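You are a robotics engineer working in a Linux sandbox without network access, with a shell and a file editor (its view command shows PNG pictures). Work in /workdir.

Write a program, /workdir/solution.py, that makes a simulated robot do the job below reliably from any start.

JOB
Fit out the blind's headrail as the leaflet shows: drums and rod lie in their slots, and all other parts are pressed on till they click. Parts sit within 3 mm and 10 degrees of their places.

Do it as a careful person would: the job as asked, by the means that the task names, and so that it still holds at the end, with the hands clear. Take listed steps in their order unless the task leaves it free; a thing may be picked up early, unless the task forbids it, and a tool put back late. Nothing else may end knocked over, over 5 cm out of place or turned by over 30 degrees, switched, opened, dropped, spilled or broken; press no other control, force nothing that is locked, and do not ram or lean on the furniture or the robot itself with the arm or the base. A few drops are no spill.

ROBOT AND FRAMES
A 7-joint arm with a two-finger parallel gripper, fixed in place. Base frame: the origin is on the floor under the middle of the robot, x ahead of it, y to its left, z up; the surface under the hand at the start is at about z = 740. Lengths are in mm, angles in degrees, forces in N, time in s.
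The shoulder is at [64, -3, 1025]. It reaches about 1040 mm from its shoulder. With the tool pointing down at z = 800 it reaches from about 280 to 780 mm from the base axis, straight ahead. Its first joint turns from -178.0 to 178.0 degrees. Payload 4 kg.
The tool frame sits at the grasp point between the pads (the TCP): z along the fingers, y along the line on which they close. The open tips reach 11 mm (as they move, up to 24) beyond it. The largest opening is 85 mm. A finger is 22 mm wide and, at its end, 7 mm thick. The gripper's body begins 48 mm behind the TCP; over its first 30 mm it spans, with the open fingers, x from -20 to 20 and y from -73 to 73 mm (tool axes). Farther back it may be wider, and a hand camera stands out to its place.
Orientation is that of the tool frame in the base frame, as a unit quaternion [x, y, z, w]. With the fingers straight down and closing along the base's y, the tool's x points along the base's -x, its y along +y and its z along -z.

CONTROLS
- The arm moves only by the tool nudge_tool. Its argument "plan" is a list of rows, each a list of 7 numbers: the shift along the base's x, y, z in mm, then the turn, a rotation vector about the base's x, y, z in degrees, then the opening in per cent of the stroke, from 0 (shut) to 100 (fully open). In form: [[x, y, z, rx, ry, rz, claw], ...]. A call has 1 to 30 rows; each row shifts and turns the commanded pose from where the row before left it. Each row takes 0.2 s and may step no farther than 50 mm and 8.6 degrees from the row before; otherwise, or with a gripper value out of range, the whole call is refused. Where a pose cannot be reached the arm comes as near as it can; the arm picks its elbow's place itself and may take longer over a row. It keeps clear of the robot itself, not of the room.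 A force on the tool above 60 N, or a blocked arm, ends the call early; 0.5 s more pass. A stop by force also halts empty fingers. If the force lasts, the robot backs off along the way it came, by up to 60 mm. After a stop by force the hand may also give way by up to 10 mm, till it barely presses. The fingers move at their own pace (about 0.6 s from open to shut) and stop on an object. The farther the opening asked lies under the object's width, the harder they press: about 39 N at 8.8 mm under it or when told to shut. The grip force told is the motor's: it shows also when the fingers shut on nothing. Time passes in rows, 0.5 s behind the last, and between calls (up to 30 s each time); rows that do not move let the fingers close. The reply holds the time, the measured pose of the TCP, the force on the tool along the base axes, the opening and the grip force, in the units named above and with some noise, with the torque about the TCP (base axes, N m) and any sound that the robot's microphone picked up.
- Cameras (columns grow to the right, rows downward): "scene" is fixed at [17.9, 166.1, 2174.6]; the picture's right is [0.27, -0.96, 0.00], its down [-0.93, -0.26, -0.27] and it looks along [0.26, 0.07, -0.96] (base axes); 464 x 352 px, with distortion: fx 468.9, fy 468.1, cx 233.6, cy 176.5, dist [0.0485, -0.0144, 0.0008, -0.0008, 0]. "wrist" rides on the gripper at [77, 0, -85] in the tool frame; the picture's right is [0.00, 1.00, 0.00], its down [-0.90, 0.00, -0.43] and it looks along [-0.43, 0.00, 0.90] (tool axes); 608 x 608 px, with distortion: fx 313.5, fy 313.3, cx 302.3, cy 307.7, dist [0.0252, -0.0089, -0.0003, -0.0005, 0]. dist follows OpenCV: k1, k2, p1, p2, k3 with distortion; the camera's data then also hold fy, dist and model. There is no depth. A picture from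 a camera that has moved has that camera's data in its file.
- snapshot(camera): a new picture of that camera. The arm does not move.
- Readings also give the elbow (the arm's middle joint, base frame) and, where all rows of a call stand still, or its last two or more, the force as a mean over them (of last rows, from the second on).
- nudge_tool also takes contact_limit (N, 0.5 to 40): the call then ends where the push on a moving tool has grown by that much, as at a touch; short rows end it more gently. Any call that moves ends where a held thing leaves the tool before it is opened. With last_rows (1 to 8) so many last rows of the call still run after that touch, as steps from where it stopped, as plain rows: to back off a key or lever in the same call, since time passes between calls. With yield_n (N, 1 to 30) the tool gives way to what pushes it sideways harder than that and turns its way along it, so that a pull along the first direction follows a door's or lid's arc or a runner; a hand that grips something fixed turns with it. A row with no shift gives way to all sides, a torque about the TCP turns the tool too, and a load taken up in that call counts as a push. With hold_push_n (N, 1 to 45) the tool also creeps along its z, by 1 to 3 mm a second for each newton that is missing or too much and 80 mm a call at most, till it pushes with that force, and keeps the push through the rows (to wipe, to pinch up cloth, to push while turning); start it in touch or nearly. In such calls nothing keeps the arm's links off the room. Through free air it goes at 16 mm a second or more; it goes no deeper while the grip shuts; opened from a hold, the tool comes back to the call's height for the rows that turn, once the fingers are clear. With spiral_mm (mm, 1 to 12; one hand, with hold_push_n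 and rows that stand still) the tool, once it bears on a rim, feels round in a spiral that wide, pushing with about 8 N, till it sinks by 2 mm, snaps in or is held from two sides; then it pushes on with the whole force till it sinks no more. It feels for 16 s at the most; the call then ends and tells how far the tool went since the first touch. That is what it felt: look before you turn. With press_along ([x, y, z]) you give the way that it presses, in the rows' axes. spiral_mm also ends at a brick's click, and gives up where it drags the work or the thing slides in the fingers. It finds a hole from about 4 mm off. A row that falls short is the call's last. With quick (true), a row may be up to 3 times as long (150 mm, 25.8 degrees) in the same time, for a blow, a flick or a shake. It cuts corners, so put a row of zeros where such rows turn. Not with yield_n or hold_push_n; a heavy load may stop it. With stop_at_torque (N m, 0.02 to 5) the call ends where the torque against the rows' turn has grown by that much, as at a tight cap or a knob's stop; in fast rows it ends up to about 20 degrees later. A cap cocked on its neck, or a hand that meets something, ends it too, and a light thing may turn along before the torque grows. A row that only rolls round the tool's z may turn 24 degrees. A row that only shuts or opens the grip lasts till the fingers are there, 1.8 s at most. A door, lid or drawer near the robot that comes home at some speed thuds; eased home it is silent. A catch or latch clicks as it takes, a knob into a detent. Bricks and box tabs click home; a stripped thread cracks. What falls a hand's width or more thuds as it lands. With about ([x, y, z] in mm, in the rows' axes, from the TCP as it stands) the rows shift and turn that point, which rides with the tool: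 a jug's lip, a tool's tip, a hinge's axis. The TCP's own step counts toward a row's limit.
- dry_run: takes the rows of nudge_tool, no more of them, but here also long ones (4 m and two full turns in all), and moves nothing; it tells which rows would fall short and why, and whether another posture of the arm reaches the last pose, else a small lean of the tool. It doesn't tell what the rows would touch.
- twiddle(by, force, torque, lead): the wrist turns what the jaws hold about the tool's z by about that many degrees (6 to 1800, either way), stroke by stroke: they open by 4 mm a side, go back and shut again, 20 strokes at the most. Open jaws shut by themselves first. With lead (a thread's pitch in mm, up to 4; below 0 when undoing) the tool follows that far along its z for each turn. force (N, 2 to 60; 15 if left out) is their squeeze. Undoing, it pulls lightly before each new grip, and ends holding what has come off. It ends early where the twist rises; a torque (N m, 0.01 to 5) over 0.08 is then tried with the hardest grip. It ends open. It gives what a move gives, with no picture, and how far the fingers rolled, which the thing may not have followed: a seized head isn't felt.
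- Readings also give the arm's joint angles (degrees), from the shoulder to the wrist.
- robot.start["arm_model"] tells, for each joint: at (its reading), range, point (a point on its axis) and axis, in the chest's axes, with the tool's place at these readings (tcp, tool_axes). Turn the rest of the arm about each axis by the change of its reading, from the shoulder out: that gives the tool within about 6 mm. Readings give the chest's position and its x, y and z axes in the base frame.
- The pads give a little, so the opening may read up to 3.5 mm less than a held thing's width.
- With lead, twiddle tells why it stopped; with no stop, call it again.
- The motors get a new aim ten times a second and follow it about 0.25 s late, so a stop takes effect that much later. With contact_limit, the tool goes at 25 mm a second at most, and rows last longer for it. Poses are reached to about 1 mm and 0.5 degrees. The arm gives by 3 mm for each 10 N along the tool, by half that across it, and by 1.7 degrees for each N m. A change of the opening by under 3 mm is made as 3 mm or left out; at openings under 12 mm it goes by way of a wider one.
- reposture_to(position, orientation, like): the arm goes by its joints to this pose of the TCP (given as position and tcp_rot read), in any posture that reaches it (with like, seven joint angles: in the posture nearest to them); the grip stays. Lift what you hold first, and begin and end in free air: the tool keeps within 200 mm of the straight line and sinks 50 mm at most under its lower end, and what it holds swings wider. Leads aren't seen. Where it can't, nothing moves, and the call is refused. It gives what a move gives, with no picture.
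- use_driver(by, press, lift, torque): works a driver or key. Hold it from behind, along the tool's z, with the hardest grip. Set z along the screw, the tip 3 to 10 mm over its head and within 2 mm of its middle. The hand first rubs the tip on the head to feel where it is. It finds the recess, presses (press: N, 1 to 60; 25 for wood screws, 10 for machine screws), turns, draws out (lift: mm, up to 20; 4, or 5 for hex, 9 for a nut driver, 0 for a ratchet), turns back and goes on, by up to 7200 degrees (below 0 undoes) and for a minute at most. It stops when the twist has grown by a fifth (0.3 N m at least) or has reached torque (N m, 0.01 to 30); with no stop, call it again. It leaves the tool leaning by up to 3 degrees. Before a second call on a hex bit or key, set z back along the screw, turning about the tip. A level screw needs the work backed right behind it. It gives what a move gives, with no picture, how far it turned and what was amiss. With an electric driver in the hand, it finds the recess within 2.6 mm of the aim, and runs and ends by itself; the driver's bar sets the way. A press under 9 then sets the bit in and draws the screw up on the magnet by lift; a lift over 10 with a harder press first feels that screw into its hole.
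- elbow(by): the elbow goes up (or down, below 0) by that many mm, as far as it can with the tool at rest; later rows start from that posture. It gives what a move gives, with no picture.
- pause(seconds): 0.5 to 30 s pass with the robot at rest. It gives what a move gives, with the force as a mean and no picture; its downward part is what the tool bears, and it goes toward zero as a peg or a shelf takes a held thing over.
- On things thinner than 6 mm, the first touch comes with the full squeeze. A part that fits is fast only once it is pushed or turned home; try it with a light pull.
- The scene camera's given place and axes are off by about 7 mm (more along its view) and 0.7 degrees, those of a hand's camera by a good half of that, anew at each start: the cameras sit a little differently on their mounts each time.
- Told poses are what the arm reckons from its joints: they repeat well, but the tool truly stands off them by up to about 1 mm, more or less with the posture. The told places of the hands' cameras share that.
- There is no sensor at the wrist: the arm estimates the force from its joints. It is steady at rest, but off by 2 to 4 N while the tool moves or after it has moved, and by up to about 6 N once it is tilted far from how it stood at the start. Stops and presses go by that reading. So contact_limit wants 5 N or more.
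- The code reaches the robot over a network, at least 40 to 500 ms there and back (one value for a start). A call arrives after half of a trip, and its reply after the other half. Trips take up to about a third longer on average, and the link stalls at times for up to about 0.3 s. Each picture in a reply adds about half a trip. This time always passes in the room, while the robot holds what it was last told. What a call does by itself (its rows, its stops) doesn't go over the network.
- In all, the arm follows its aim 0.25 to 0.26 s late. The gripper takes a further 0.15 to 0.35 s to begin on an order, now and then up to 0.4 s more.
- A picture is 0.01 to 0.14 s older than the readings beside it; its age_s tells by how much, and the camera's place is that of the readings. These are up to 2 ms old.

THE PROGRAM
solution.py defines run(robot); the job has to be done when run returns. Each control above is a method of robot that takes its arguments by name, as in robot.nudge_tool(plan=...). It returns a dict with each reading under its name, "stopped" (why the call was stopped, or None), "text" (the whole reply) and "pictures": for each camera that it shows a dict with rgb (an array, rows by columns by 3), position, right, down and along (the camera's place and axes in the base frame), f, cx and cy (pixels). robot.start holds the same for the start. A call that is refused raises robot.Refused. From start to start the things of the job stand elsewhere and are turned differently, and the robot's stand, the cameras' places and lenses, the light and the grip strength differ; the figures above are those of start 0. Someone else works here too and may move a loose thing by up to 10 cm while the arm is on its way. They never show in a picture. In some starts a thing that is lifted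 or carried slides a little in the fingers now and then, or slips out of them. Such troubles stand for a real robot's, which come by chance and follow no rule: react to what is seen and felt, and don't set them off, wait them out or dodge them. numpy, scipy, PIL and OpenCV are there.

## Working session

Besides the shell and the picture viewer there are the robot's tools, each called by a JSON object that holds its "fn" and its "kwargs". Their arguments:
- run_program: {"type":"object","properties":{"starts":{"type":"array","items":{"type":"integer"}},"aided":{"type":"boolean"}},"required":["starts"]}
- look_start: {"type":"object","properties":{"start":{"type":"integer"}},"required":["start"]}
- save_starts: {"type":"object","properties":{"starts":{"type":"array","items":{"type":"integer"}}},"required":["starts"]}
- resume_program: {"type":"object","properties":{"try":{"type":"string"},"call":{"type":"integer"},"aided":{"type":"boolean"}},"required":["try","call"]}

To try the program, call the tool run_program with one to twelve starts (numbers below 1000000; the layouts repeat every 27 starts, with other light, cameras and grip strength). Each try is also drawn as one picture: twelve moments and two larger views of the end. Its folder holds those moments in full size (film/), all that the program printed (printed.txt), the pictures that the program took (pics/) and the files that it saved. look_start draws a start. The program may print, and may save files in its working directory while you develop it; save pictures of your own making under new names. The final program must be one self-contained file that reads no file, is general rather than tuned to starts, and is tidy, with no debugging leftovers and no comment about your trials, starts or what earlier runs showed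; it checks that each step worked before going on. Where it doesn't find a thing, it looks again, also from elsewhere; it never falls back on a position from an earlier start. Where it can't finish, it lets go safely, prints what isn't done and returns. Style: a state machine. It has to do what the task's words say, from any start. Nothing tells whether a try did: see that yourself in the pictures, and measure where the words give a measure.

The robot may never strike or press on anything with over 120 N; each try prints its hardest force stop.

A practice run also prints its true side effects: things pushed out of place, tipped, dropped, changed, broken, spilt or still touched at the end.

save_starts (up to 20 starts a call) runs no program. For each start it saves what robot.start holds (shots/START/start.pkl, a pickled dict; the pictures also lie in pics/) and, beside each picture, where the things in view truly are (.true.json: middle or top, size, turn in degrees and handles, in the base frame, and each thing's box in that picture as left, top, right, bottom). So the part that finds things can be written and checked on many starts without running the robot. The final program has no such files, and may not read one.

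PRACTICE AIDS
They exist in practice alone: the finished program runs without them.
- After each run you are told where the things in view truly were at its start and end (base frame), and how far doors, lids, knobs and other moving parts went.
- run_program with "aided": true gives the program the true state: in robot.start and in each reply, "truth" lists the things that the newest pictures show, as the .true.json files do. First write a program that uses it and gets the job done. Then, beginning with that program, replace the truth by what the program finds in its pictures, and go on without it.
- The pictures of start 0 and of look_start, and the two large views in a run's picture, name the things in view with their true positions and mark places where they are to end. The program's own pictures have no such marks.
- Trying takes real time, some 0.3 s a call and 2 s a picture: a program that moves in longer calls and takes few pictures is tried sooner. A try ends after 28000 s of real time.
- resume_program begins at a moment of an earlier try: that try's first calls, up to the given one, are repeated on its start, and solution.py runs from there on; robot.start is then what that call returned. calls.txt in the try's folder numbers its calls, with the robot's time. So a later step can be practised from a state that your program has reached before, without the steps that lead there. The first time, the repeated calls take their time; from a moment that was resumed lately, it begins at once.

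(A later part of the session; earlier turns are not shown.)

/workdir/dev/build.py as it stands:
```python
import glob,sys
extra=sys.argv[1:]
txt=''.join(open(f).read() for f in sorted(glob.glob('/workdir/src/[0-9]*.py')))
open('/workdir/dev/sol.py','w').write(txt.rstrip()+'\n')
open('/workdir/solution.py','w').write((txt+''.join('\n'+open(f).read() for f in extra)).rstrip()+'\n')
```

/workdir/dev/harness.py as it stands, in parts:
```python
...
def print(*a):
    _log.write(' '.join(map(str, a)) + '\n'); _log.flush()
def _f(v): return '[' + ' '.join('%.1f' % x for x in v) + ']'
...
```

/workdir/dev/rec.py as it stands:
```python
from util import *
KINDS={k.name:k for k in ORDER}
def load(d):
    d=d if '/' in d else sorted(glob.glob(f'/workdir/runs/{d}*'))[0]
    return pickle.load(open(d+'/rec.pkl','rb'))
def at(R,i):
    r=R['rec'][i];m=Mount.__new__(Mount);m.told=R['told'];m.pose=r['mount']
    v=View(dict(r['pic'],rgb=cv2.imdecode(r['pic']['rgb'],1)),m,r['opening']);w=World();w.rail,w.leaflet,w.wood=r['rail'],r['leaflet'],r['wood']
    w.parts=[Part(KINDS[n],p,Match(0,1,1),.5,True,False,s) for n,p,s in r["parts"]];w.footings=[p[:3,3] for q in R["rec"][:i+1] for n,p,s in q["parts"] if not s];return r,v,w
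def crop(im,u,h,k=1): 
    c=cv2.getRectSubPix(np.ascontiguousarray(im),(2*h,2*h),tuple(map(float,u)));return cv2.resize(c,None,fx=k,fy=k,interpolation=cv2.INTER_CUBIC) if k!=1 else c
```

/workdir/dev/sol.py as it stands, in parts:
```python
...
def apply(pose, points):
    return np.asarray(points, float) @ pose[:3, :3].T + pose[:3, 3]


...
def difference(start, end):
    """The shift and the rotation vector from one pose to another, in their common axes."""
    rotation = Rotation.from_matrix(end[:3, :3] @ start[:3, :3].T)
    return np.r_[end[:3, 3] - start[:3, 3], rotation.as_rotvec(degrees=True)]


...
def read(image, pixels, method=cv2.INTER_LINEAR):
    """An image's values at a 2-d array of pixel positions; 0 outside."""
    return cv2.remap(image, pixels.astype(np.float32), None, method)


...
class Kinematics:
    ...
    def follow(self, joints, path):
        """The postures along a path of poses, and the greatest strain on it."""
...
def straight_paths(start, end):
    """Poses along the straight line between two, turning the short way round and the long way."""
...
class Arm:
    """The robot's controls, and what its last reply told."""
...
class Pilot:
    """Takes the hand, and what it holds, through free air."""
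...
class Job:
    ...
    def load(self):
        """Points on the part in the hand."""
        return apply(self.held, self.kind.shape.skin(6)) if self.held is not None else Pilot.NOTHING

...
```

```bash
cd /workdir; grep -n "^APPROACH.*tilt gear" -A48 runs/032_start214/log.txt | cut -c1-150 | head -64; cd runs/031_start214; python3 - <<'E'
import glob,json,os,numpy as np,cv2
fs=sorted(glob.glob('pics/*_wrist.json'),key=lambda f:int(os.path.basename(f).split('_')[0]))
for f in fs[29:33]:
    j=json.load(open(f));print(os.path.basename(f),np.round(j['position']),np.round(j['along'],2))
cv2.imwrite('/workdir/tmp/a.png',np.hstack([cv2.resize(cv2.imread(f[:-4]+'png'),(400,400)) for f in fs[29:33]]))
E
```

```text
199:APPROACH t=324 tilt gear (-222, 0, 18)
200-    131 [0.0 0.0 0.0 0.0 0.0 0.0] c76 -> [476.5 268.1 836.3] F[-1.2 0.8 2.4] o65.4 
201-    132 repo -> [475.5 286.5 897.6] F[-2.6 1.7 1.8] o65.4 
202-      joints [33.5 22.0 -2.5 125.3 -47.1 -3.5 -50.0] z [0.5 0.3 -0.8]
203-    133 repo -> [474.8 352.2 827.8] F[-0.9 1.1 1.3] o65.4 
204-      joints [26.9 50.5 -16.6 73.1 4.2 64.9 -6.8] z [-0.2 0.0 -1.0]
205-    134 repo -> [543.6 243.7 833.0] F[0.7 -1.0 -0.6] o65.4 
206-      joints [23.8 62.9 -22.8 50.3 26.7 94.5 11.6] z [-0.2 -0.3 -0.9]
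207-    pic 29
208-  plan table axis [0.0 1.0 0.0] lean 25>65 tip [-9.0 0.0 16.0] w49.0 slack 16 flat edges 0.74 path 14
209-GRASP t=341 tilt gear (-222, 0, 18)
210-    136 [0.0 0.3 0.0 -0.0 0.0 -0.2] c76 -> [543.7 243.8 833.2] F[0.7 -0.9 -0.7] o65.4 
211-    137 [-0.0 0.1 -38.2 -0.0 0.1 -0.0] c76 -> [543.4 243.3 794.8] F[0.3 -0.7 1.0] o65.4 
212-    138 [0.1 0.3 -30.2 -0.0 0.0 -0.0] c76 -> [543.5 244.0 764.5] F[0.2 -1.8 -1.5] o65.4 
213-    139 [0.0 0.0 0.0 0.0 0.0 0.0] c0 -> [543.4 243.9 764.4] F[0.5 -0.7 -1.3] o48.6 
214-    140 [0.0 0.0 3.0 0.0 0.0 0.0] c0 -> [543.7 244.1 767.7] F[0.1 -0.9 -2.0] o48.6 
215-    141 [0.0 0.0 3.0 0.0 0.0 0.0] c0 -> [543.3 244.2 771.1] F[0.5 -0.9 -1.7] o48.6 
216-    142 [0.0 0.0 70.9 0.0 0.0 0.0] c0 -> [543.5 243.8 841.9] F[0.0 -1.4 -1.5] o48.6 
217-CARRY t=352 tilt gear (-222, 0, 18)
218-    143 [16.9 30.8 -0.1 24.9 -80.0 -74.5] c0 -> [560.7 275.4 841.3] F[-0.7 0.4 2.0] o48.6 
219-    pic 30
220-  track [-1.1 0.0 0.1 -0.0 0.3 0.1] edges 0.81 colour 0.17
221-SET_DOWN t=358 tilt gear (-222, 0, 18)
222-    145 [-0.3 -0.6 0.0 -0.1 0.1 -0.0] c0 -> [560.8 275.0 841.2] F[-0.5 0.5 2.1] o48.6 
223-    146 [-0.1 -0.0 -70.8 -0.0 0.0 -0.0] c0 -> [561.1 274.8 770.8] F[0.5 -0.6 0.9] o48.6 
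224-    147 [-0.3 0.0 -7.6 -0.0 0.0 -0.0] c0 -> [561.3 274.5 765.0] F[0.5 -0.5 4.3] o48.6 
225-    148 [0.0 0.0 0.0 0.0 0.0 0.0] c76 -> [561.3 274.6 762.9] F[0.5 -0.7 2.4] o64.2 
226-    149 [0.0 0.0 10.0 0.0 0.0 0.0] c76 -> [560.6 273.8 773.0] F[1.1 -1.2 2.2] o64.2 
227-    150 [0.0 0.0 56.6 0.0 0.0 0.0] c76 -> [560.7 273.9 829.0] F[-0.1 -0.7 1.3] o64.2 
228-    pic 31
229-CHOOSE t=370 tilt gear (-222, 0, 18)
230-EXAMINE t=370 tilt gear (-222, 0, 18)
231-    152 repo -> [536.6 279.8 896.0] F[0.4 -0.4 1.2] o64.2 
232-      joints [97.1 61.0 67.1 108.8 2.6 19.1 -93.7] z [0.8 -0.3 -0.6]
233-    153 repo -> [529.7 266.8 848.5] F[2.0 -1.0 -0.3] o64.2 
234-      joints [65.4 48.9 35.8 85.5 3.2 52.8 -52.4] z [0.3 -0.4 -0.9]
235-    154 repo -> [524.9 255.5 1014.2] F[-0.7 -1.2 0.6] o64.2 
236-      joints [32.4 36.6 4.4 60.9 0.4 88.6 -5.2] z [-0.1 -0.1 -1.0]
237-    155 repo -> [523.1 246.6 1046.2] F[-0.9 -0.1 0.9] o64.2 
238-      joints [27.8 35.1 -0.4 57.6 0.4 93.2 0.5] z [-0.1 -0.0 -1.0]
239-    156 repo -> [546.4 258.7 866.2] F[-0.1 1.4 0.2] o64.2 
240-      joints [27.9 53.3 -0.3 57.5 0.5 84.3 0.4] z [-0.2 -0.1 -1.0]
241-    pic 32
242-    158 repo -> [697.2 154.0 889.8] F[-0.1 0.6 1.5] o64.2 
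243-      joints [35.8 39.2 19.0 100.6 62.7 11.4 3.4] z [0.7 -0.1 -0.7]
244-    159 repo -> [554.6 203.8 843.3] F[-0.4 0.7 2.7] o64.2 
245-      joints [37.1 33.1 24.1 118.3 90.5 -17.0 3.4] z [0.4 0.2 -0.9]
246-    pic 33
247-  study True tilt gear  at [-350.5 74.9 23.2] up [-0.0 -0.0 1.0] was [-0.0 0.0 1.0] moved 1.1 edges 0.69 colour 0.20
--
249:APPROACH t=388 tilt gear (-222, 0, 18)
250-    161 [0.0 0.0 0.0 0.0 0.0 0.0] c54 -> [555.1 203.8 843.4] F[-0.4 0.9 2.9] o46.4 
251-    162 repo -> [645.7 185.2 846.0] F[0.8 0.3 0.5] o46.4 
252-      joints [31.9 43.9 8.6 85.4 20.8 39.0 -100.1] z [0.4 -0.2 -0.9]
253-    163 repo -> [569.4 270.9 835.3] F[0.2 1.6 1.8] o46.4 
254-      joints [28.4 47.3 1.0 74.5 -0.9 58.2 -137.3] z [0.0 0.0 -1.0]
255-    pic 34
256-  plan seat axis [1.0 0.0 0.0] lean 0>0 tip [0.0 -0.0 11.6] w29.9 slack 16 flat edges 0.70 path 11
257-GRASP t=402 tilt gear (-222, 0, 18)
258-    165 [1.0 0.7 0.0 0.0 0.0 -0.3] c54 -> [570.3 271.8 835.2] F[0.1 1.5 1.3] o46.4 
259-    166 [-0.0 0.1 -22.0 -0.0 0.0 -0.1] c54 -> [570.0 271.9 813.6] F[-0.6 0.7 2.1] o46.4 
260-    167 [0.1 0.1 -38.6 -0.0 -0.0 0.1] c54 -> [569.8 271.9 773.9] F[-0.7 -0.2 0.5] o46.4 
261-    168 [0.0 0.0 0.0 0.0 0.0 0.0] c0 -> [569.9 271.8 774.1] F[-0.7 -0.1 0.5] o30.0 
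262-    169 [0.0 0.0 3.0 0.0 0.0 0.0] c0 -> [570.6 272.4 777.2] F[-0.5 -0.1 -0.1] o30.0 
152_wrist.json [603. 273. 919.] [-0.58 -0.29 -0.76]
154_wrist.json [472. 179. 908.] [ 0.21  0.59 -0.78]
158_wrist.json [605. 331. 878.] [-0.45 -0.63 -0.64]
179_wrist.json [ 602.  290. 1012.] [-0.38 -0.21 -0.9 ]
```

View /workdir/tmp/a.png

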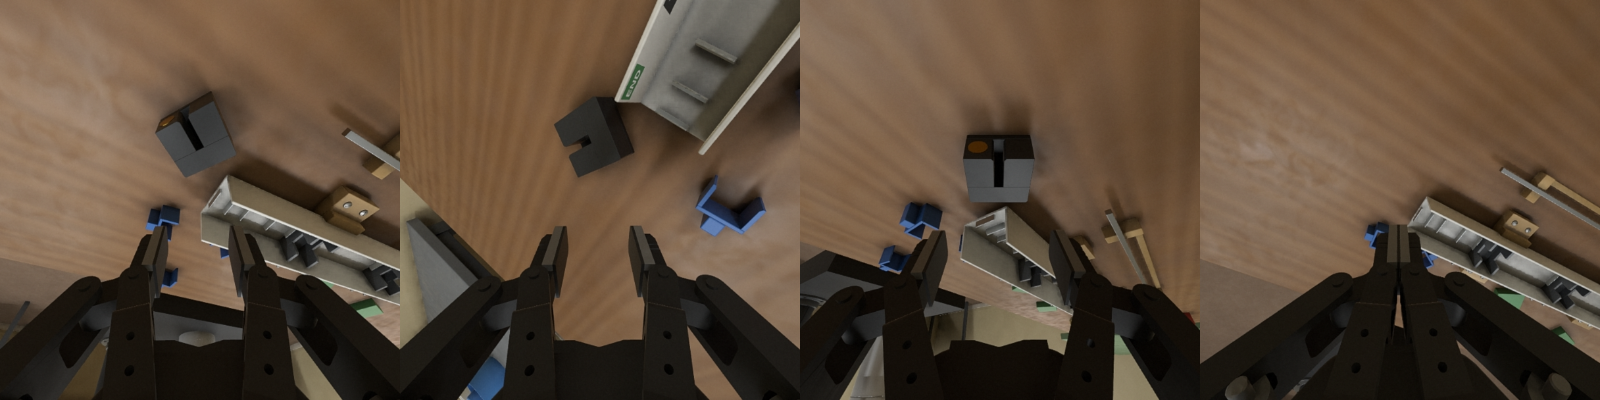

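```bash
cd /workdir/dev; export OMP_NUM_THREADS=1; cat > t70.py <<'E'
from rec import *
import re
n=0;tot=0
for d in sorted(glob.glob('/workdir/runs/02[0-6]_*')):
    if not os.path.exists(d+'/rec.pkl'): continue
    try: R=pickle.load(open(d+'/rec.pkl','rb'))
    except Exception: continue
    rail=R['rec'][-1]['rail'];del R
    if rail is None: continue
    blocks=re.split(r'\n(?=[A-Z_]+ t=)',open(d+'/log.txt').read());plan=''
    for b in blocks:
        if b.startswith('APPROACH'): plan=(re.findall(r'plan (\w+).*lean (\S+).*path (\d+)',b) or [''])[0]
        if b.startswith('CARRY'):
            tot+=1;P=np.array([[float(x) for x in m.split()] for m in re.findall(r'repo -> \[([^\]]*)\]',b)])
            if len(P):
                n+=1;Q=apply(inv(rail),P);print(os.path.basename(d)[:3],d[-3:],b.split('\n')[0][6:26],plan,len(P),'zmax %.0f ymin %.0f xmax %.0f'%(Q[:,2].max(),Q[:,1].min(),abs(Q[:,0]).max()))
print(n,tot)
E
python3 -c "import os;exec(open('t70.py').read())" | tail -70
```

```text
021 118 t=469 drum cradle (0 ('table', '27>65', '13') 4 zmax 274 ymin -165 xmax 98
021 118 t=1077 tilt rod (-12 ('seat', '0>0', '16') 3 zmax 215 ymin -6 xmax 35
021 119 t=1442 cord lock (22 ('table', '25>65', '16') 8 zmax 208 ymin -149 xmax 265
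021 119 t=3177 end brace (26 ('table', '25>65', '13') 5 zmax 245 ymin -172 xmax 381
021 119 t=3698 valance hook  ('table', '25>65', '14') 6 zmax 250 ymin -181 xmax 355
021 120 t=692 cord lock (223 ('table', '30>30', '10') 1 zmax 115 ymin -114 xmax 28
021 121 t=895 tilt gear (-22 ('table', '20>70', '25') 4 zmax 192 ymin -142 xmax 375
021 121 t=1385 tilt rod (-12 ('seat', '0>0', '16') 3 zmax 329 ymin -28 xmax 35
022 122 t=289 drum cradle (1 ('seat', '0>0', '13') 2 zmax 200 ymin -53 xmax 413
022 122 t=359 tilt gear (-22 ('table', '0>0', '9') 7 zmax 249 ymin -26 xmax 451
022 122 t=853 tilt rod (-12. ('seat', '0>0', '15') 3 zmax 219 ymin -7 xmax 35
022 122 t=1217 drum clip (15 ('table', '60>30', '24') 4 zmax 199 ymin -40 xmax 422
022 122 t=1490 end brace (26 ('seat', '0>0', '13') 4 zmax 244 ymin 0 xmax 269
022 123 t=686 tilt rod (-12. ('seat', '0>0', '16') 3 zmax 315 ymin -26 xmax 35
022 123 t=1464 valance hook  ('table', '25>65', '10') 5 zmax 303 ymin -104 xmax 380
022 124 t=576 cord lock (223 ('table', '25>65', '25') 4 zmax 553 ymin -237 xmax 210
022 124 t=1858 valance hook  ('table', '15>15', '7') 1 zmax 108 ymin -112 xmax 22
022 124 t=1968 valance hook  ('table', '15>15', '1') 4 zmax 112 ymin -106 xmax 305
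022 125 t=1096 tilt rod (-12 ('seat', '0>0', '16') 3 zmax 329 ymin -30 xmax 35
022 125 t=1676 end brace (-2 ('table', '30>60', '11') 6 zmax 175 ymin -122 xmax 121
022 126 t=426 tilt gear (-22 ('seat', '0>0', '15') 6 zmax 238 ymin -0 xmax 389
022 126 t=510 cord lock (223 ('table', '25>65', '26') 3 zmax 182 ymin -145 xmax 364
022 126 t=1906 valance hook  ('table', '25>65', '16') 5 zmax 146 ymin -89 xmax 469
022 126 t=2081 valance hook  ('table', '25>65', '16') 3 zmax 201 ymin -213 xmax 570
022 127 t=1102 drum clip (-1 ('table', '45>45', '9') 7 zmax 262 ymin -157 xmax 586
022 127 t=1627 end brace (26 ('table', '25>65', '10') 5 zmax 238 ymin -184 xmax 310
022 128 t=444 tilt gear (-22 ('table', '25>65', '22') 4 zmax 197 ymin -108 xmax 421
022 128 t=926 tilt rod (-12. ('seat', '0>0', '16') 3 zmax 314 ymin -28 xmax 35
022 128 t=1318 drum clip (15 ('table', '30>60', '11') 6 zmax 230 ymin -124 xmax 123
022 128 t=1445 end brace (-2 ('table', '25>65', '14') 6 zmax 251 ymin -124 xmax 67
022 128 t=1567 end brace (26 ('table', '25>65', '10') 4 zmax 178 ymin -186 xmax 435
022 129 t=974 drum clip (-15 ('table', '25>65', '19') 2 zmax 189 ymin -83 xmax 271
022 129 t=1166 drum clip (0, ('table', '30>60', '25') 4 zmax 219 ymin -172 xmax 223
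023 114 t=780 tilt rod (-12. ('seat', '0>0', '16') 3 zmax 316 ymin -26 xmax 35
023 114 t=1489 end brace (26 ('table', '25>65', '22') 2 zmax 164 ymin -143 xmax 219
023 130 t=912 tilt rod (-12. ('seat', '0>0', '15') 3 zmax 312 ymin -28 xmax 35
023 130 t=1966 valance hook  ('table', '25>65', '14') 8 zmax 422 ymin -259 xmax 636
023 132 t=859 tilt rod (-12. ('seat', '0>0', '16') 3 zmax 212 ymin -6 xmax 35
023 132 t=1015 drum clip (-1 ('seat', '0>0', '8') 2 zmax 202 ymin -42 xmax 373
023 132 t=1671 valance hook  ('table', '25>65', '12') 5 zmax 245 ymin -175 xmax 546
023 134 t=1702 end brace (26 ('table', '20>70', '12') 4 zmax 157 ymin -157 xmax 470
024 135 t=825 tilt rod (-12. ('seat', '0>0', '16') 3 zmax 313 ymin -27 xmax 42
024 137 t=1779 valance hook  ('table', '25>65', '23') 2 zmax 115 ymin -100 xmax 353
024 137 t=2122 valance hook  ('table', '25>65', '14') 6 zmax 243 ymin -347 xmax 583
024 137 t=2388 valance hook  ('table', '30>60', '17') 7 zmax 282 ymin -339 xmax 473
024 144 t=931 tilt rod (-12. ('seat', '0>0', '16') 3 zmax 316 ymin -28 xmax 37
025 161 t=1939 ladder drum ( ('table', '23>65', '19') 6 zmax 168 ymin -135 xmax 681
025 162 t=1644 drum clip (-1 ('table', '30>60', '13') 6 zmax 276 ymin -119 xmax 345
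025 162 t=1996 drum clip (0, ('table', '30>60', '20') 4 zmax 190 ymin -29 xmax 417
025 162 t=2189 drum clip (0, ('table', '25>65', '11') 5 zmax 255 ymin -121 xmax 265
025 162 t=2355 drum clip (0, ('table', '25>65', '11') 4 zmax 134 ymin -136 xmax 107
025 163 t=218 drum cradle (0 ('seat', '0>0', '10') 1 zmax 117 ymin -0 xmax 0
025 163 t=802 cord lock (223 ('seat', '0>0', '24') 4 zmax 203 ymin -127 xmax 224
025 164 t=766 tilt gear (-22 ('table', '13>25', '7') 2 zmax 191 ymin -88 xmax 282
025 164 t=3067 valance hook  ('table', '25>65', '23') 3 zmax 166 ymin -109 xmax 382
025 165 t=2672 drum clip (0, ('table', '25>65', '23') 3 zmax 190 ymin -106 xmax 301
025 166 t=2036 tilt rod (-12 ('seat', '0>0', '16') 3 zmax 295 ymin -24 xmax 37
026 167 t=572 tilt gear (-22 ('table', '25>65', '16') 6 zmax 169 ymin -213 xmax 425
026 167 t=1850 end brace (-2 ('table', '30>60', '20') 7 zmax 275 ymin -130 xmax 740
026 167 t=2002 end brace (26 ('table', '25>65', '10') 5 zmax 224 ymin -168 xmax 187
026 168 t=888 tilt rod (-12. ('seat', '2>5', '15') 3 zmax 333 ymin -28 xmax 54
026 168 t=1892 valance hook  ('table', '65>25', '11') 5 zmax 408 ymin -128 xmax 342
026 168 t=2056 valance hook  ('seat', '0>0', '11') 4 zmax 191 ymin -34 xmax 210
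026 170 t=857 tilt rod (-12. ('seat', '2>5', '15') 3 zmax 337 ymin -28 xmax 49
026 170 t=938 drum clip (-15 ('table', '30>60', '13') 5 zmax 169 ymin -183 xmax 400
65 1211
```

```bash
cd /workdir; cat > dev/diag.py <<'E'
_moves, _fails = [], []
_run = Arm.run
def _r(self, steps, **k):
    j, a = self.joints.copy(), self.aim.copy(); ok = _run(self, steps, **k)
    if ok and norm(np.sum(np.abs(steps), 0)) > 30: _moves.append((j, a, np.array(steps), self.joints.copy(), _job[0]._state))
    return ok
Arm.run = _r
_di = Pilot.direct
def _d(self, heights, goal, then, load):
    p = _di(self, heights, goal, then, load); job = _job[0]
    if p is None and len(load):
        out = []
        for path in straight_paths(self.arm.aim, goal):
            rows = [[*map(float, difference(a, b)), self.arm.claw] for a, b in zip([self.arm.aim, *path], path)]
            try: t = self.arm.robot.r.dry_run(plan=rows)['text']
            except Exception as e: t = repr(e)
            out.append(t); print('  NO DIRECT', len(path), 'strain %.2f' % self.kinematics.follow(self.arm.joints, [*path, *then])[1], _f(self.arm.joints), t[:200].replace('\n', ' '))
        w = self.world
        _fails.append(dict(joints=self.arm.joints.copy(), aim=self.arm.aim, goal=goal, then=then, load=load, opening=self.arm.opening, pic=len(_rec) - 1, path=job.plan.path, dry=out, held=job.held, kind=job.kind.name, seat=job.plan.seat,
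                           parts=[(p.kind.name, p.pose, p.seat) for p in w.parts]))
    return p
Pilot.direct = _d
_pk2 = Job.park
def _p2(self):
    pickle.dump((_moves, _fails), open('diag.pkl', 'wb')); return _pk2(self)
Job.park = _p2
E
python3 dev/build.py dev/harness.py dev/diag.py
```

```text
(no output)
```

{"fn": "run_program", "kwargs": {"starts": [122,126,128,137], "aided": true}}

```text
start 122: the program ran to its end; ended at 1974 s after 1008 calls; force stops 0; side effects: none; picture: runs/033_start122/film.png
truly, at the start (base frame, mm): ladder drum middle [420.0, 191.0, 753.0], turned -46.0 degrees; ladder drum middle [543.0, 169.0, 753.0], turned -15.0 degrees; ladder drum middle [562.0, 75.0, 753.0], turned -180.0 degrees; tilt rod middle [518.0, 475.0, 759.0], turned -45.0 degrees; drum cradle middle [151.0, 583.0, 755.0], turned -70.0 degrees; drum cradle middle [215.0, 697.0, 755.0], turned -36.0 degrees; drum cradle middle [475.0, 450.0, 755.0], turned 107.0 degrees; tilt gear middle [211.0, 525.0, 755.0], turned -172.0 degrees; cord lock middle [772.0, 177.0, 756.0], turned -152.0 degrees; drum clip middle [267.0, 632.0, 752.0], turned -132.0 degrees; drum clip middle [348.0, 381.0, 752.0], turned 131.0 degrees; drum clip middle [232.0, 785.0, 752.0], turned -154.0 degrees; end brace middle [394.0, 297.0, 747.0], turned 122.0 degrees; end brace middle [194.0, 403.0, 747.0], turned 134.0 degrees; valance hook middle [849.0, 328.0, 750.0], turned -85.0 degrees; valance hook middle [359.0, 237.0, 750.0], turned -42.0 degrees
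truly, at the end (base frame, mm): ladder drum middle [332.0, 509.0, 780.0], turned -45.0 degrees; ladder drum middle [442.0, 400.0, 780.0], turned 135.0 degrees; ladder drum middle [552.0, 290.0, 780.0], turned 135.0 degrees; tilt rod middle [433.0, 408.0, 779.0], turned 135.0 degrees; drum cradle middle [442.0, 400.0, 773.0], turned -45.0 degrees; drum cradle middle [552.0, 290.0, 773.0], turned 135.0 degrees; drum cradle middle [332.0, 509.0, 773.0], turned -44.0 degrees; tilt gear middle [285.0, 556.0, 781.0], turned -45.0 degrees; cord lock middle [600.0, 241.0, 781.0], turned -45.0 degrees; drum clip middle [442.0, 400.0, 792.0], turned -45.0 degrees; drum clip middle [332.0, 509.0, 792.0], turned -45.0 degrees; drum clip middle [552.0, 290.0, 792.0], turned -45.0 degrees; end brace middle [632.0, 209.0, 782.0], turned -45.0 degrees; end brace middle [252.0, 590.0, 782.0], turned -45.0 degrees; valance hook middle [556.0, 238.0, 793.0], turned -45.0 degrees; valance hook middle [280.0, 514.0, 793.0], turned -45.0 degrees
left 0 troubles 0 cpu 284 MB 458

start 126: the program ran to its end; ended at 2483 s after 1235 calls; force stops 0; side effects: none; picture: runs/033_start126/film.png
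truly, at the start (base frame, mm): ladder drum middle [264.0, -717.0, 753.0], turned -121.0 degrees; ladder drum middle [141.0, -456.0, 753.0], turned -3.0 degrees; ladder drum middle [415.0, -425.0, 753.0], turned -29.0 degrees; tilt rod middle [404.0, -518.0, 759.0], turned -135.0 degrees; drum cradle middle [606.0, -341.0, 755.0], turned -52.0 degrees; drum cradle middle [582.0, -65.0, 755.0], turned 24.0 degrees; drum cradle middle [206.0, -362.0, 755.0], turned 157.0 degrees; tilt gear middle [512.0, -336.0, 755.0], turned 115.0 degrees; cord lock middle [-12.0, -563.0, 756.0], turned 21.0 degrees; drum clip middle [262.0, -304.0, 752.0], turned 170.0 degrees; drum clip middle [341.0, -175.0, 752.0], turned -103.0 degrees; drum clip middle [324.0, -246.0, 752.0], turned -89.0 degrees; end brace middle [476.0, -203.0, 747.0], turned -180.0 degrees; end brace middle [75.0, -619.0, 747.0], turned -105.0 degrees; valance hook middle [192.0, -731.0, 750.0], turned -80.0 degrees; valance hook middle [185.0, -662.0, 750.0], turned 2.0 degrees
truly, at the end (base frame, mm): ladder drum middle [330.0, -442.0, 780.0], turned 45.0 degrees; ladder drum middle [439.0, -332.0, 780.0], turned 45.0 degrees; ladder drum middle [219.0, -552.0, 780.0], turned 45.0 degrees; tilt rod middle [339.0, -433.0, 779.0], turned -135.0 degrees; drum cradle middle [438.0, -332.0, 773.0], turned 45.0 degrees; drum cradle middle [219.0, -552.0, 773.0], turned -135.0 degrees; drum cradle middle [329.0, -442.0, 773.0], turned -135.0 degrees; tilt gear middle [486.0, -285.0, 781.0], turned -135.0 degrees; cord lock middle [170.0, -600.0, 781.0], turned -135.0 degrees; drum clip middle [439.0, -332.0, 792.0], turned -135.0 degrees; drum clip middle [330.0, -442.0, 792.0], turned -135.0 degrees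; drum clip middle [219.0, -552.0, 792.0], turned -135.0 degrees; end brace middle [519.0, -252.0, 782.0], turned -135.0 degrees; end brace middle [139.0, -632.0, 782.0], turned -135.0 degrees; valance hook middle [443.0, -280.0, 793.0], turned -135.0 degrees; valance hook middle [340.0, -383.0, 793.0], turned -135.0 degrees
left 0 troubles 7 cpu 384 MB 458

start 128: the program ran to its end; ended at 2059 s after 1025 calls; force stops 0; side effects: none; picture: runs/033_start128/film.png
truly, at the start (base frame, mm): ladder drum middle [351.0, 174.0, 753.0], turned 123.0 degrees; ladder drum middle [296.0, 345.0, 753.0], turned -81.0 degrees; ladder drum middle [291.0, 212.0, 753.0], turned -166.0 degrees; tilt rod middle [447.0, 475.0, 759.0], turned -45.0 degrees; drum cradle middle [114.0, 787.0, 755.0], turned -2.0 degrees; drum cradle middle [364.0, 316.0, 755.0], turned -156.0 degrees; drum cradle middle [91.0, 588.0, 755.0], turned -171.0 degrees; tilt gear middle [231.0, 663.0, 755.0], turned -81.0 degrees; cord lock middle [658.0, 253.0, 756.0], turned -11.0 degrees; drum clip middle [385.0, 473.0, 752.0], turned 92.0 degrees; drum clip middle [145.0, 486.0, 752.0], turned -128.0 degrees; drum clip middle [216.0, 805.0, 752.0], turned 130.0 degrees; end brace middle [236.0, 397.0, 747.0], turned -169.0 degrees; end brace middle [119.0, 393.0, 747.0], turned -154.0 degrees; valance hook middle [823.0, 173.0, 750.0], turned 41.0 degrees; valance hook middle [446.0, 176.0, 750.0], turned 118.0 degrees
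truly, at the end (base frame, mm): ladder drum middle [481.0, 290.0, 780.0], turned 135.0 degrees; ladder drum middle [262.0, 510.0, 780.0], turned 135.0 degrees; ladder drum middle [371.0, 400.0, 780.0], turned -45.0 degrees; tilt rod middle [363.0, 409.0, 779.0], turned 135.0 degrees; drum cradle middle [481.0, 290.0, 773.0], turned -45.0 degrees; drum cradle middle [371.0, 400.0, 773.0], turned 135.0 degrees; drum cradle middle [262.0, 509.0, 773.0], turned 135.0 degrees; tilt gear middle [214.0, 556.0, 781.0], turned -45.0 degrees; cord lock middle [530.0, 241.0, 781.0], turned -45.0 degrees; drum clip middle [371.0, 400.0, 792.0], turned -45.0 degrees; drum clip middle [262.0, 510.0, 792.0], turned -45.0 degrees; drum clip middle [481.0, 290.0, 792.0], turned -45.0 degrees; end brace middle [181.0, 590.0, 782.0], turned -45.0 degrees; end brace middle [561.0, 209.0, 782.0], turned -45.0 degrees; valance hook middle [485.0, 238.0, 793.0], turned -45.0 degrees; valance hook middle [210.0, 514.0, 793.0], turned -45.0 degrees
left 0 troubles 1 cpu 335 MB 457

start 137: the program ran to its end; ended at 2268 s after 1074 calls; force stops 0; side effects: none; picture: runs/033_start137/film.png
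truly, at the start (base frame, mm): ladder drum middle [314.0, -169.0, 753.0], turned 109.0 degrees; ladder drum middle [430.0, -6.0, 753.0], turned -134.0 degrees; ladder drum middle [372.0, -287.0, 753.0], turned 124.0 degrees; tilt rod middle [602.0, -80.0, 759.0], turned -90.0 degrees; drum cradle middle [384.0, 226.0, 755.0], turned -46.0 degrees; drum cradle middle [347.0, 67.0, 755.0], turned -77.0 degrees; drum cradle middle [282.0, -73.0, 755.0], turned 132.0 degrees; tilt gear middle [625.0, 320.0, 755.0], turned -23.0 degrees; cord lock middle [659.0, -358.0, 756.0], turned -37.0 degrees; drum clip middle [294.0, 213.0, 752.0], turned 83.0 degrees; drum clip middle [588.0, 406.0, 752.0], turned 158.0 degrees; drum clip middle [537.0, 247.0, 752.0], turned 14.0 degrees; end brace middle [428.0, -360.0, 747.0], turned 50.0 degrees; end brace middle [364.0, -451.0, 747.0], turned -17.0 degrees; valance hook middle [381.0, -196.0, 750.0], turned 163.0 degrees; valance hook middle [283.0, -300.0, 750.0], turned -89.0 degrees
truly, at the end (base frame, mm): ladder drum middle [495.0, -234.0, 780.0], turned 90.0 degrees; ladder drum middle [495.0, 76.0, 780.0], turned -90.0 degrees; ladder drum middle [495.0, -79.0, 780.0], turned -90.0 degrees; tilt rod middle [495.0, -67.0, 779.0], turned 90.0 degrees; drum cradle middle [495.0, -80.0, 773.0], turned -90.0 degrees; drum cradle middle [495.0, 75.0, 773.0], turned -90.0 degrees; drum cradle middle [495.0, -235.0, 773.0], turned -90.0 degrees; tilt gear middle [495.0, 142.0, 781.0], turned -90.0 degrees; cord lock middle [495.0, -304.0, 781.0], turned -90.0 degrees; drum clip middle [495.0, -79.0, 792.0], turned -90.0 degrees; drum clip middle [495.0, -235.0, 792.0], turned -90.0 degrees; drum clip middle [495.0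, 76.0, 792.0], turned -90.0 degrees; end brace middle [495.0, 189.0, 782.0], turned -90.0 degrees; end brace middle [495.0, -349.0, 782.0], turned -90.0 degrees; valance hook middle [461.0, 115.0, 793.0], turned -90.0 degrees; valance hook middle [462.0, -30.0, 793.0], turned -89.0 degrees
left 0 troubles 5 cpu 346 MB 479
```

```bash
cd /workdir && ls && ls runs | tail -20 && wc -l src/*.py && cat dev/diag.py && for d in runs/033_start*; do echo == $d; grep -n "NO DIRECT" -A1 $d/log.txt | cut -c1-400; done
```

```text
dev
pics
runs
shots
solution.py
src
src_v19
src_v20
src_v21
src_v22
src_v23
start0
tmp
029_start178
030_start206
030_start207
030_start208
030_start209
030_start210
030_start211
030_start212
031_start213
031_start214
031_start215
031_start216
031_start217
031_start218
031_start219
032_start214
033_start122
033_start126
033_start128
033_start137
   101 src/00_head.py
   239 src/10_shapes.py
   224 src/20_view.py
   104 src/30_scene.py
   399 src/40_parts.py
    54 src/45_heights.py
   232 src/47_world.py
   183 src/50_arm.py
   102 src/55_pilot.py
   335 src/60_planner.py
   521 src/70_job.py
  2494 total
_moves, _fails = [], []
_run = Arm.run
def _r(self, steps, **k):
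    j, a = self.joints.copy(), self.aim.copy(); ok = _run(self, steps, **k)
    if ok and norm(np.sum(np.abs(steps), 0)) > 30: _moves.append((j, a, np.array(steps), self.joints.copy(), _job[0]._state))
    return ok
Arm.run = _r
_di = Pilot.direct
def _d(self, heights, goal, then, load):
    p = _di(self, heights, goal, then, load); job = _job[0]
    if p is None and len(load):
        out = []
        for path in straight_paths(self.arm.aim, goal):
            rows = [[*map(float, difference(a, b)), self.arm.claw] for a, b in zip([self.arm.aim, *path], path)]
            try: t = self.arm.robot.r.dry_run(plan=rows)['text']
            except Exception as e: t = repr(e)
            out.append(t); print('  NO DIRECT', len(path), 'strain %.2f' % self.kinematics.follow(self.arm.joints, [*path, *then])[1], _f(self.arm.joints), t[:200].replace('\n', ' '))
        w = self.world
        _fails.append(dict(joints=self.arm.joints.copy(), aim=self.arm.aim, goal=goal, then=then, load=load, opening=self.arm.opening, pic=len(_rec) - 1, path=job.plan.path, dry=out, held=job.held, kind=job.kind.name, seat=job.plan.seat,
                           parts=[(p.kind.name, p.pose, p.seat) for p in w.parts]))
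    return p
Pilot.direct = _d
_pk2 = Job.park
def _p2(self):
    pickle.dump((_moves, _fails), open('diag.pkl', 'wb')); return _pk2(self)
Job.park = _p2
== runs/033_start122
583:  NO DIRECT 13 strain 0.11 [40.4 57.8 -10.8 45.9 9.1 77.0 86.7] every row is in reach
584:  NO DIRECT 13 strain inf [40.4 57.8 -10.8 45.9 9.1 77.0 86.7] would fall short: row 10, 11, 12, 13 (row 10: joint 7 at its end (1 is at the shoulder); short by 5.0 mm and 7.0 degrees; another posture of the arm reaches the last pose)
585-    400 repo -> [528.4 454.1 960.9] F[-1.1 0.2 -0.7] o6.0 
--
1151:  NO DIRECT 10 strain inf [108.3 73.9 33.2 50.3 36.1 47.9 -99.5] every row is in reach
1152:  NO DIRECT 27 strain inf [108.3 73.9 33.2 50.3 36.1 47.9 -99.5] every row is in reach
1153-    613 repo -> [236.0 758.8 1056.0] F[2.1 4.4 -0.4] o33.6 
== runs/033_start126
282:  NO DIRECT 11 strain inf [-9.2 39.4 6.6 87.8 -5.2 53.0 -12.3] every row is in reach
283:  NO DIRECT 14 strain inf [-9.2 39.4 6.6 87.8 -5.2 53.0 -12.3] every row is in reach
284-    REFUSED reposture_to it found no way there; nothing moved [742.5 -341.2 977.9] [-13.8 39.6 15.5 88.3 74.8 0.5 -4.1] from [-9.2 39.4 6.6 87.8 -5.2 53.0 -12.3]
--
460:  NO DIRECT 14 strain inf [-106.0 56.8 4.1 57.9 157.3 -82.4 135.8] would fall short: row 8, 9, 10, 11, 12, 13, 14 (row 8: joint 5, 7 at its end (1 is at the shoulder); short by 7.0 mm and 12.0 degrees; another posture of the arm reaches the last pose)
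461:  NO DIRECT 23 strain inf [-106.0 56.8 4.1 57.9 157.3 -82.4 135.8] every row is in reach
462-    317 repo -> [-25.9 -601.9 919.7] F[-1.6 0.3 -0.5] o48.8 
--
1716:  NO DIRECT 13 strain inf [-104.1 69.7 1.1 28.2 -21.3 96.9 -54.3] every row is in reach
1717:  NO DIRECT 24 strain inf [-104.1 69.7 1.1 28.2 -21.3 96.9 -54.3] would fall short: row 12, 13, 14, 15, 16, 17, 18, 19, 20, 21, 22, 23, 24 (row 12: joint 7 at its end (1 is at the shoulder); short by 0.0 mm and 12.0 degrees; another posture of the arm reaches the la
1718-    1172 repo -> [8.7 -634.0 939.5] F[-4.4 -0.9 -0.5] o10.0 
== runs/033_start128
568:  NO DIRECT 12 strain inf [38.1 52.0 -23.8 61.7 19.7 70.1 74.9] would fall short: row 10, 11, 12 (row 10: joint 7 at its end (1 is at the shoulder); short by 2.0 mm and 3.0 degrees; another posture of the arm reaches the last pose)
569:  NO DIRECT 13 strain 0.24 [38.1 52.0 -23.8 61.7 19.7 70.1 74.9] every row is in reach
570-    383 repo -> [454.3 429.3 1053.9] F[-0.3 -0.6 -1.1] o6.0 
--
841:  NO DIRECT 8 strain inf [73.1 34.8 -0.2 110.6 35.2 53.2 40.7] every row is in reach
842:  NO DIRECT 29 strain inf [73.1 34.8 -0.2 110.6 35.2 53.2 40.7] would fall short: row 15, 16, 17, 18, 19, 20, 21, 22, 23, 24, 25, 26, 27, 28, 29 (row 15: joint 6, 7 at its end (1 is at the shoulder); short by 2.0 mm and 8.0 degrees; another posture of the arm reac
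843-    566 repo -> [310.1 290.6 970.9] F[-2.7 0.5 1.9] o33.5 
--
935:  NO DIRECT 11 strain inf [68.6 31.3 -21.8 118.5 58.8 42.4 55.5] every row is in reach
936:  NO DIRECT 26 strain inf [68.6 31.3 -21.8 118.5 58.8 42.4 55.5] would fall short: row 12, 13, 14, 15, 16, 17, 18, 19, 20, 21, 22, 23, 24, 25, 26 (row 12: joint 6, 7 at its end (1 is at the shoulder); short by 3.0 mm and 11.0 degrees; another posture of the arm rea
937-    630 repo -> [263.1 387.1 992.4] F[-1.0 0.0 0.0] o50.0 
--
1032:  NO DIRECT 11 strain inf [86.4 28.5 -16.6 123.8 59.6 37.9 54.0] every row is in reach
1033:  NO DIRECT 26 strain inf [86.4 28.5 -16.6 123.8 59.6 37.9 54.0] would fall short: row 12, 13, 14, 15, 16, 17, 18, 19, 20, 21, 22, 23, 24, 25, 26 (row 12: joint 6, 7 at its end (1 is at the shoulder); short by 3.0 mm and 12.0 degrees; another posture of the arm rea
1034-    696 repo -> [165.0 402.4 982.7] F[-1.8 0.2 -0.9] o50.0 
--
1258:  NO DIRECT 14 strain 0.43 [12.4 65.7 22.8 38.9 -42.0 92.0 -55.4] every row is in reach
1259:  NO DIRECT 23 strain inf [12.4 65.7 22.8 38.9 -42.0 92.0 -55.4] would fall short: row 11, 12, 13, 14, 15, 16, 17, 18, 19, 20, 21, 22, 23 (row 11: joint 6, 7 at its end (1 is at the shoulder); short by 2.0 mm and 7.0 degrees; another posture of the arm reaches the 
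1260-    856 repo -> [673.7 188.8 942.2] F[-1.0 -0.9 -2.7] o10.0 
== runs/033_start137
1247:  NO DIRECT 17 strain inf [-51.8 23.6 2.5 131.0 -55.4 31.2 -54.3] would fall short: row 12, 13, 14, 15, 16, 17 (row 12: joint 6, 7 at its end (1 is at the shoulder); short by 9.0 mm and 6.0 degrees; another posture of the arm reaches the last pose)
1248:  NO DIRECT 20 strain inf [-51.8 23.6 2.5 131.0 -55.4 31.2 -54.3] every row is in reach
1249-    REFUSED reposture_to it found no way there; nothing moved [395.5 -431.3 850.2] [-79.0 66.9 0.0 64.5 -52.5 92.7 138.9] from [-51.8 23.6 2.5 131.0 -55.4 31.2 -54.3]
--
1371:  NO DIRECT 11 strain inf [-37.5 44.4 26.2 89.4 -13.9 75.3 18.1] every row is in reach
1372:  NO DIRECT 26 strain inf [-37.5 44.4 26.2 89.4 -13.9 75.3 18.1] would fall short: row 23, 24, 25, 26 (row 23: joint 6, 7 at its end (1 is at the shoulder); short by 4.0 mm and 12.0 degrees; another posture of the arm reaches the last pose)
1373-    929 repo -> [300.5 -294.9 981.3] F[0.6 -0.2 -0.6] o9.9 
--
1495:  NO DIRECT 15 strain inf [-55.4 29.1 8.5 123.5 100.1 -24.4 116.9] every row is in reach
1496:  NO DIRECT 22 strain inf [-55.4 29.1 8.5 123.5 100.1 -24.4 116.9] would fall short: row 14, 15, 16, 17, 18, 19, 20, 21, 22 (row 14: joint 5, 7 at its end (1 is at the shoulder); short by 2.0 mm and 11.0 degrees; another posture of the arm reaches the last pose)
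1497-    1010 repo -> [358.0 -419.6 995.1] F[1.6 -1.2 0.7] o9.9 
```

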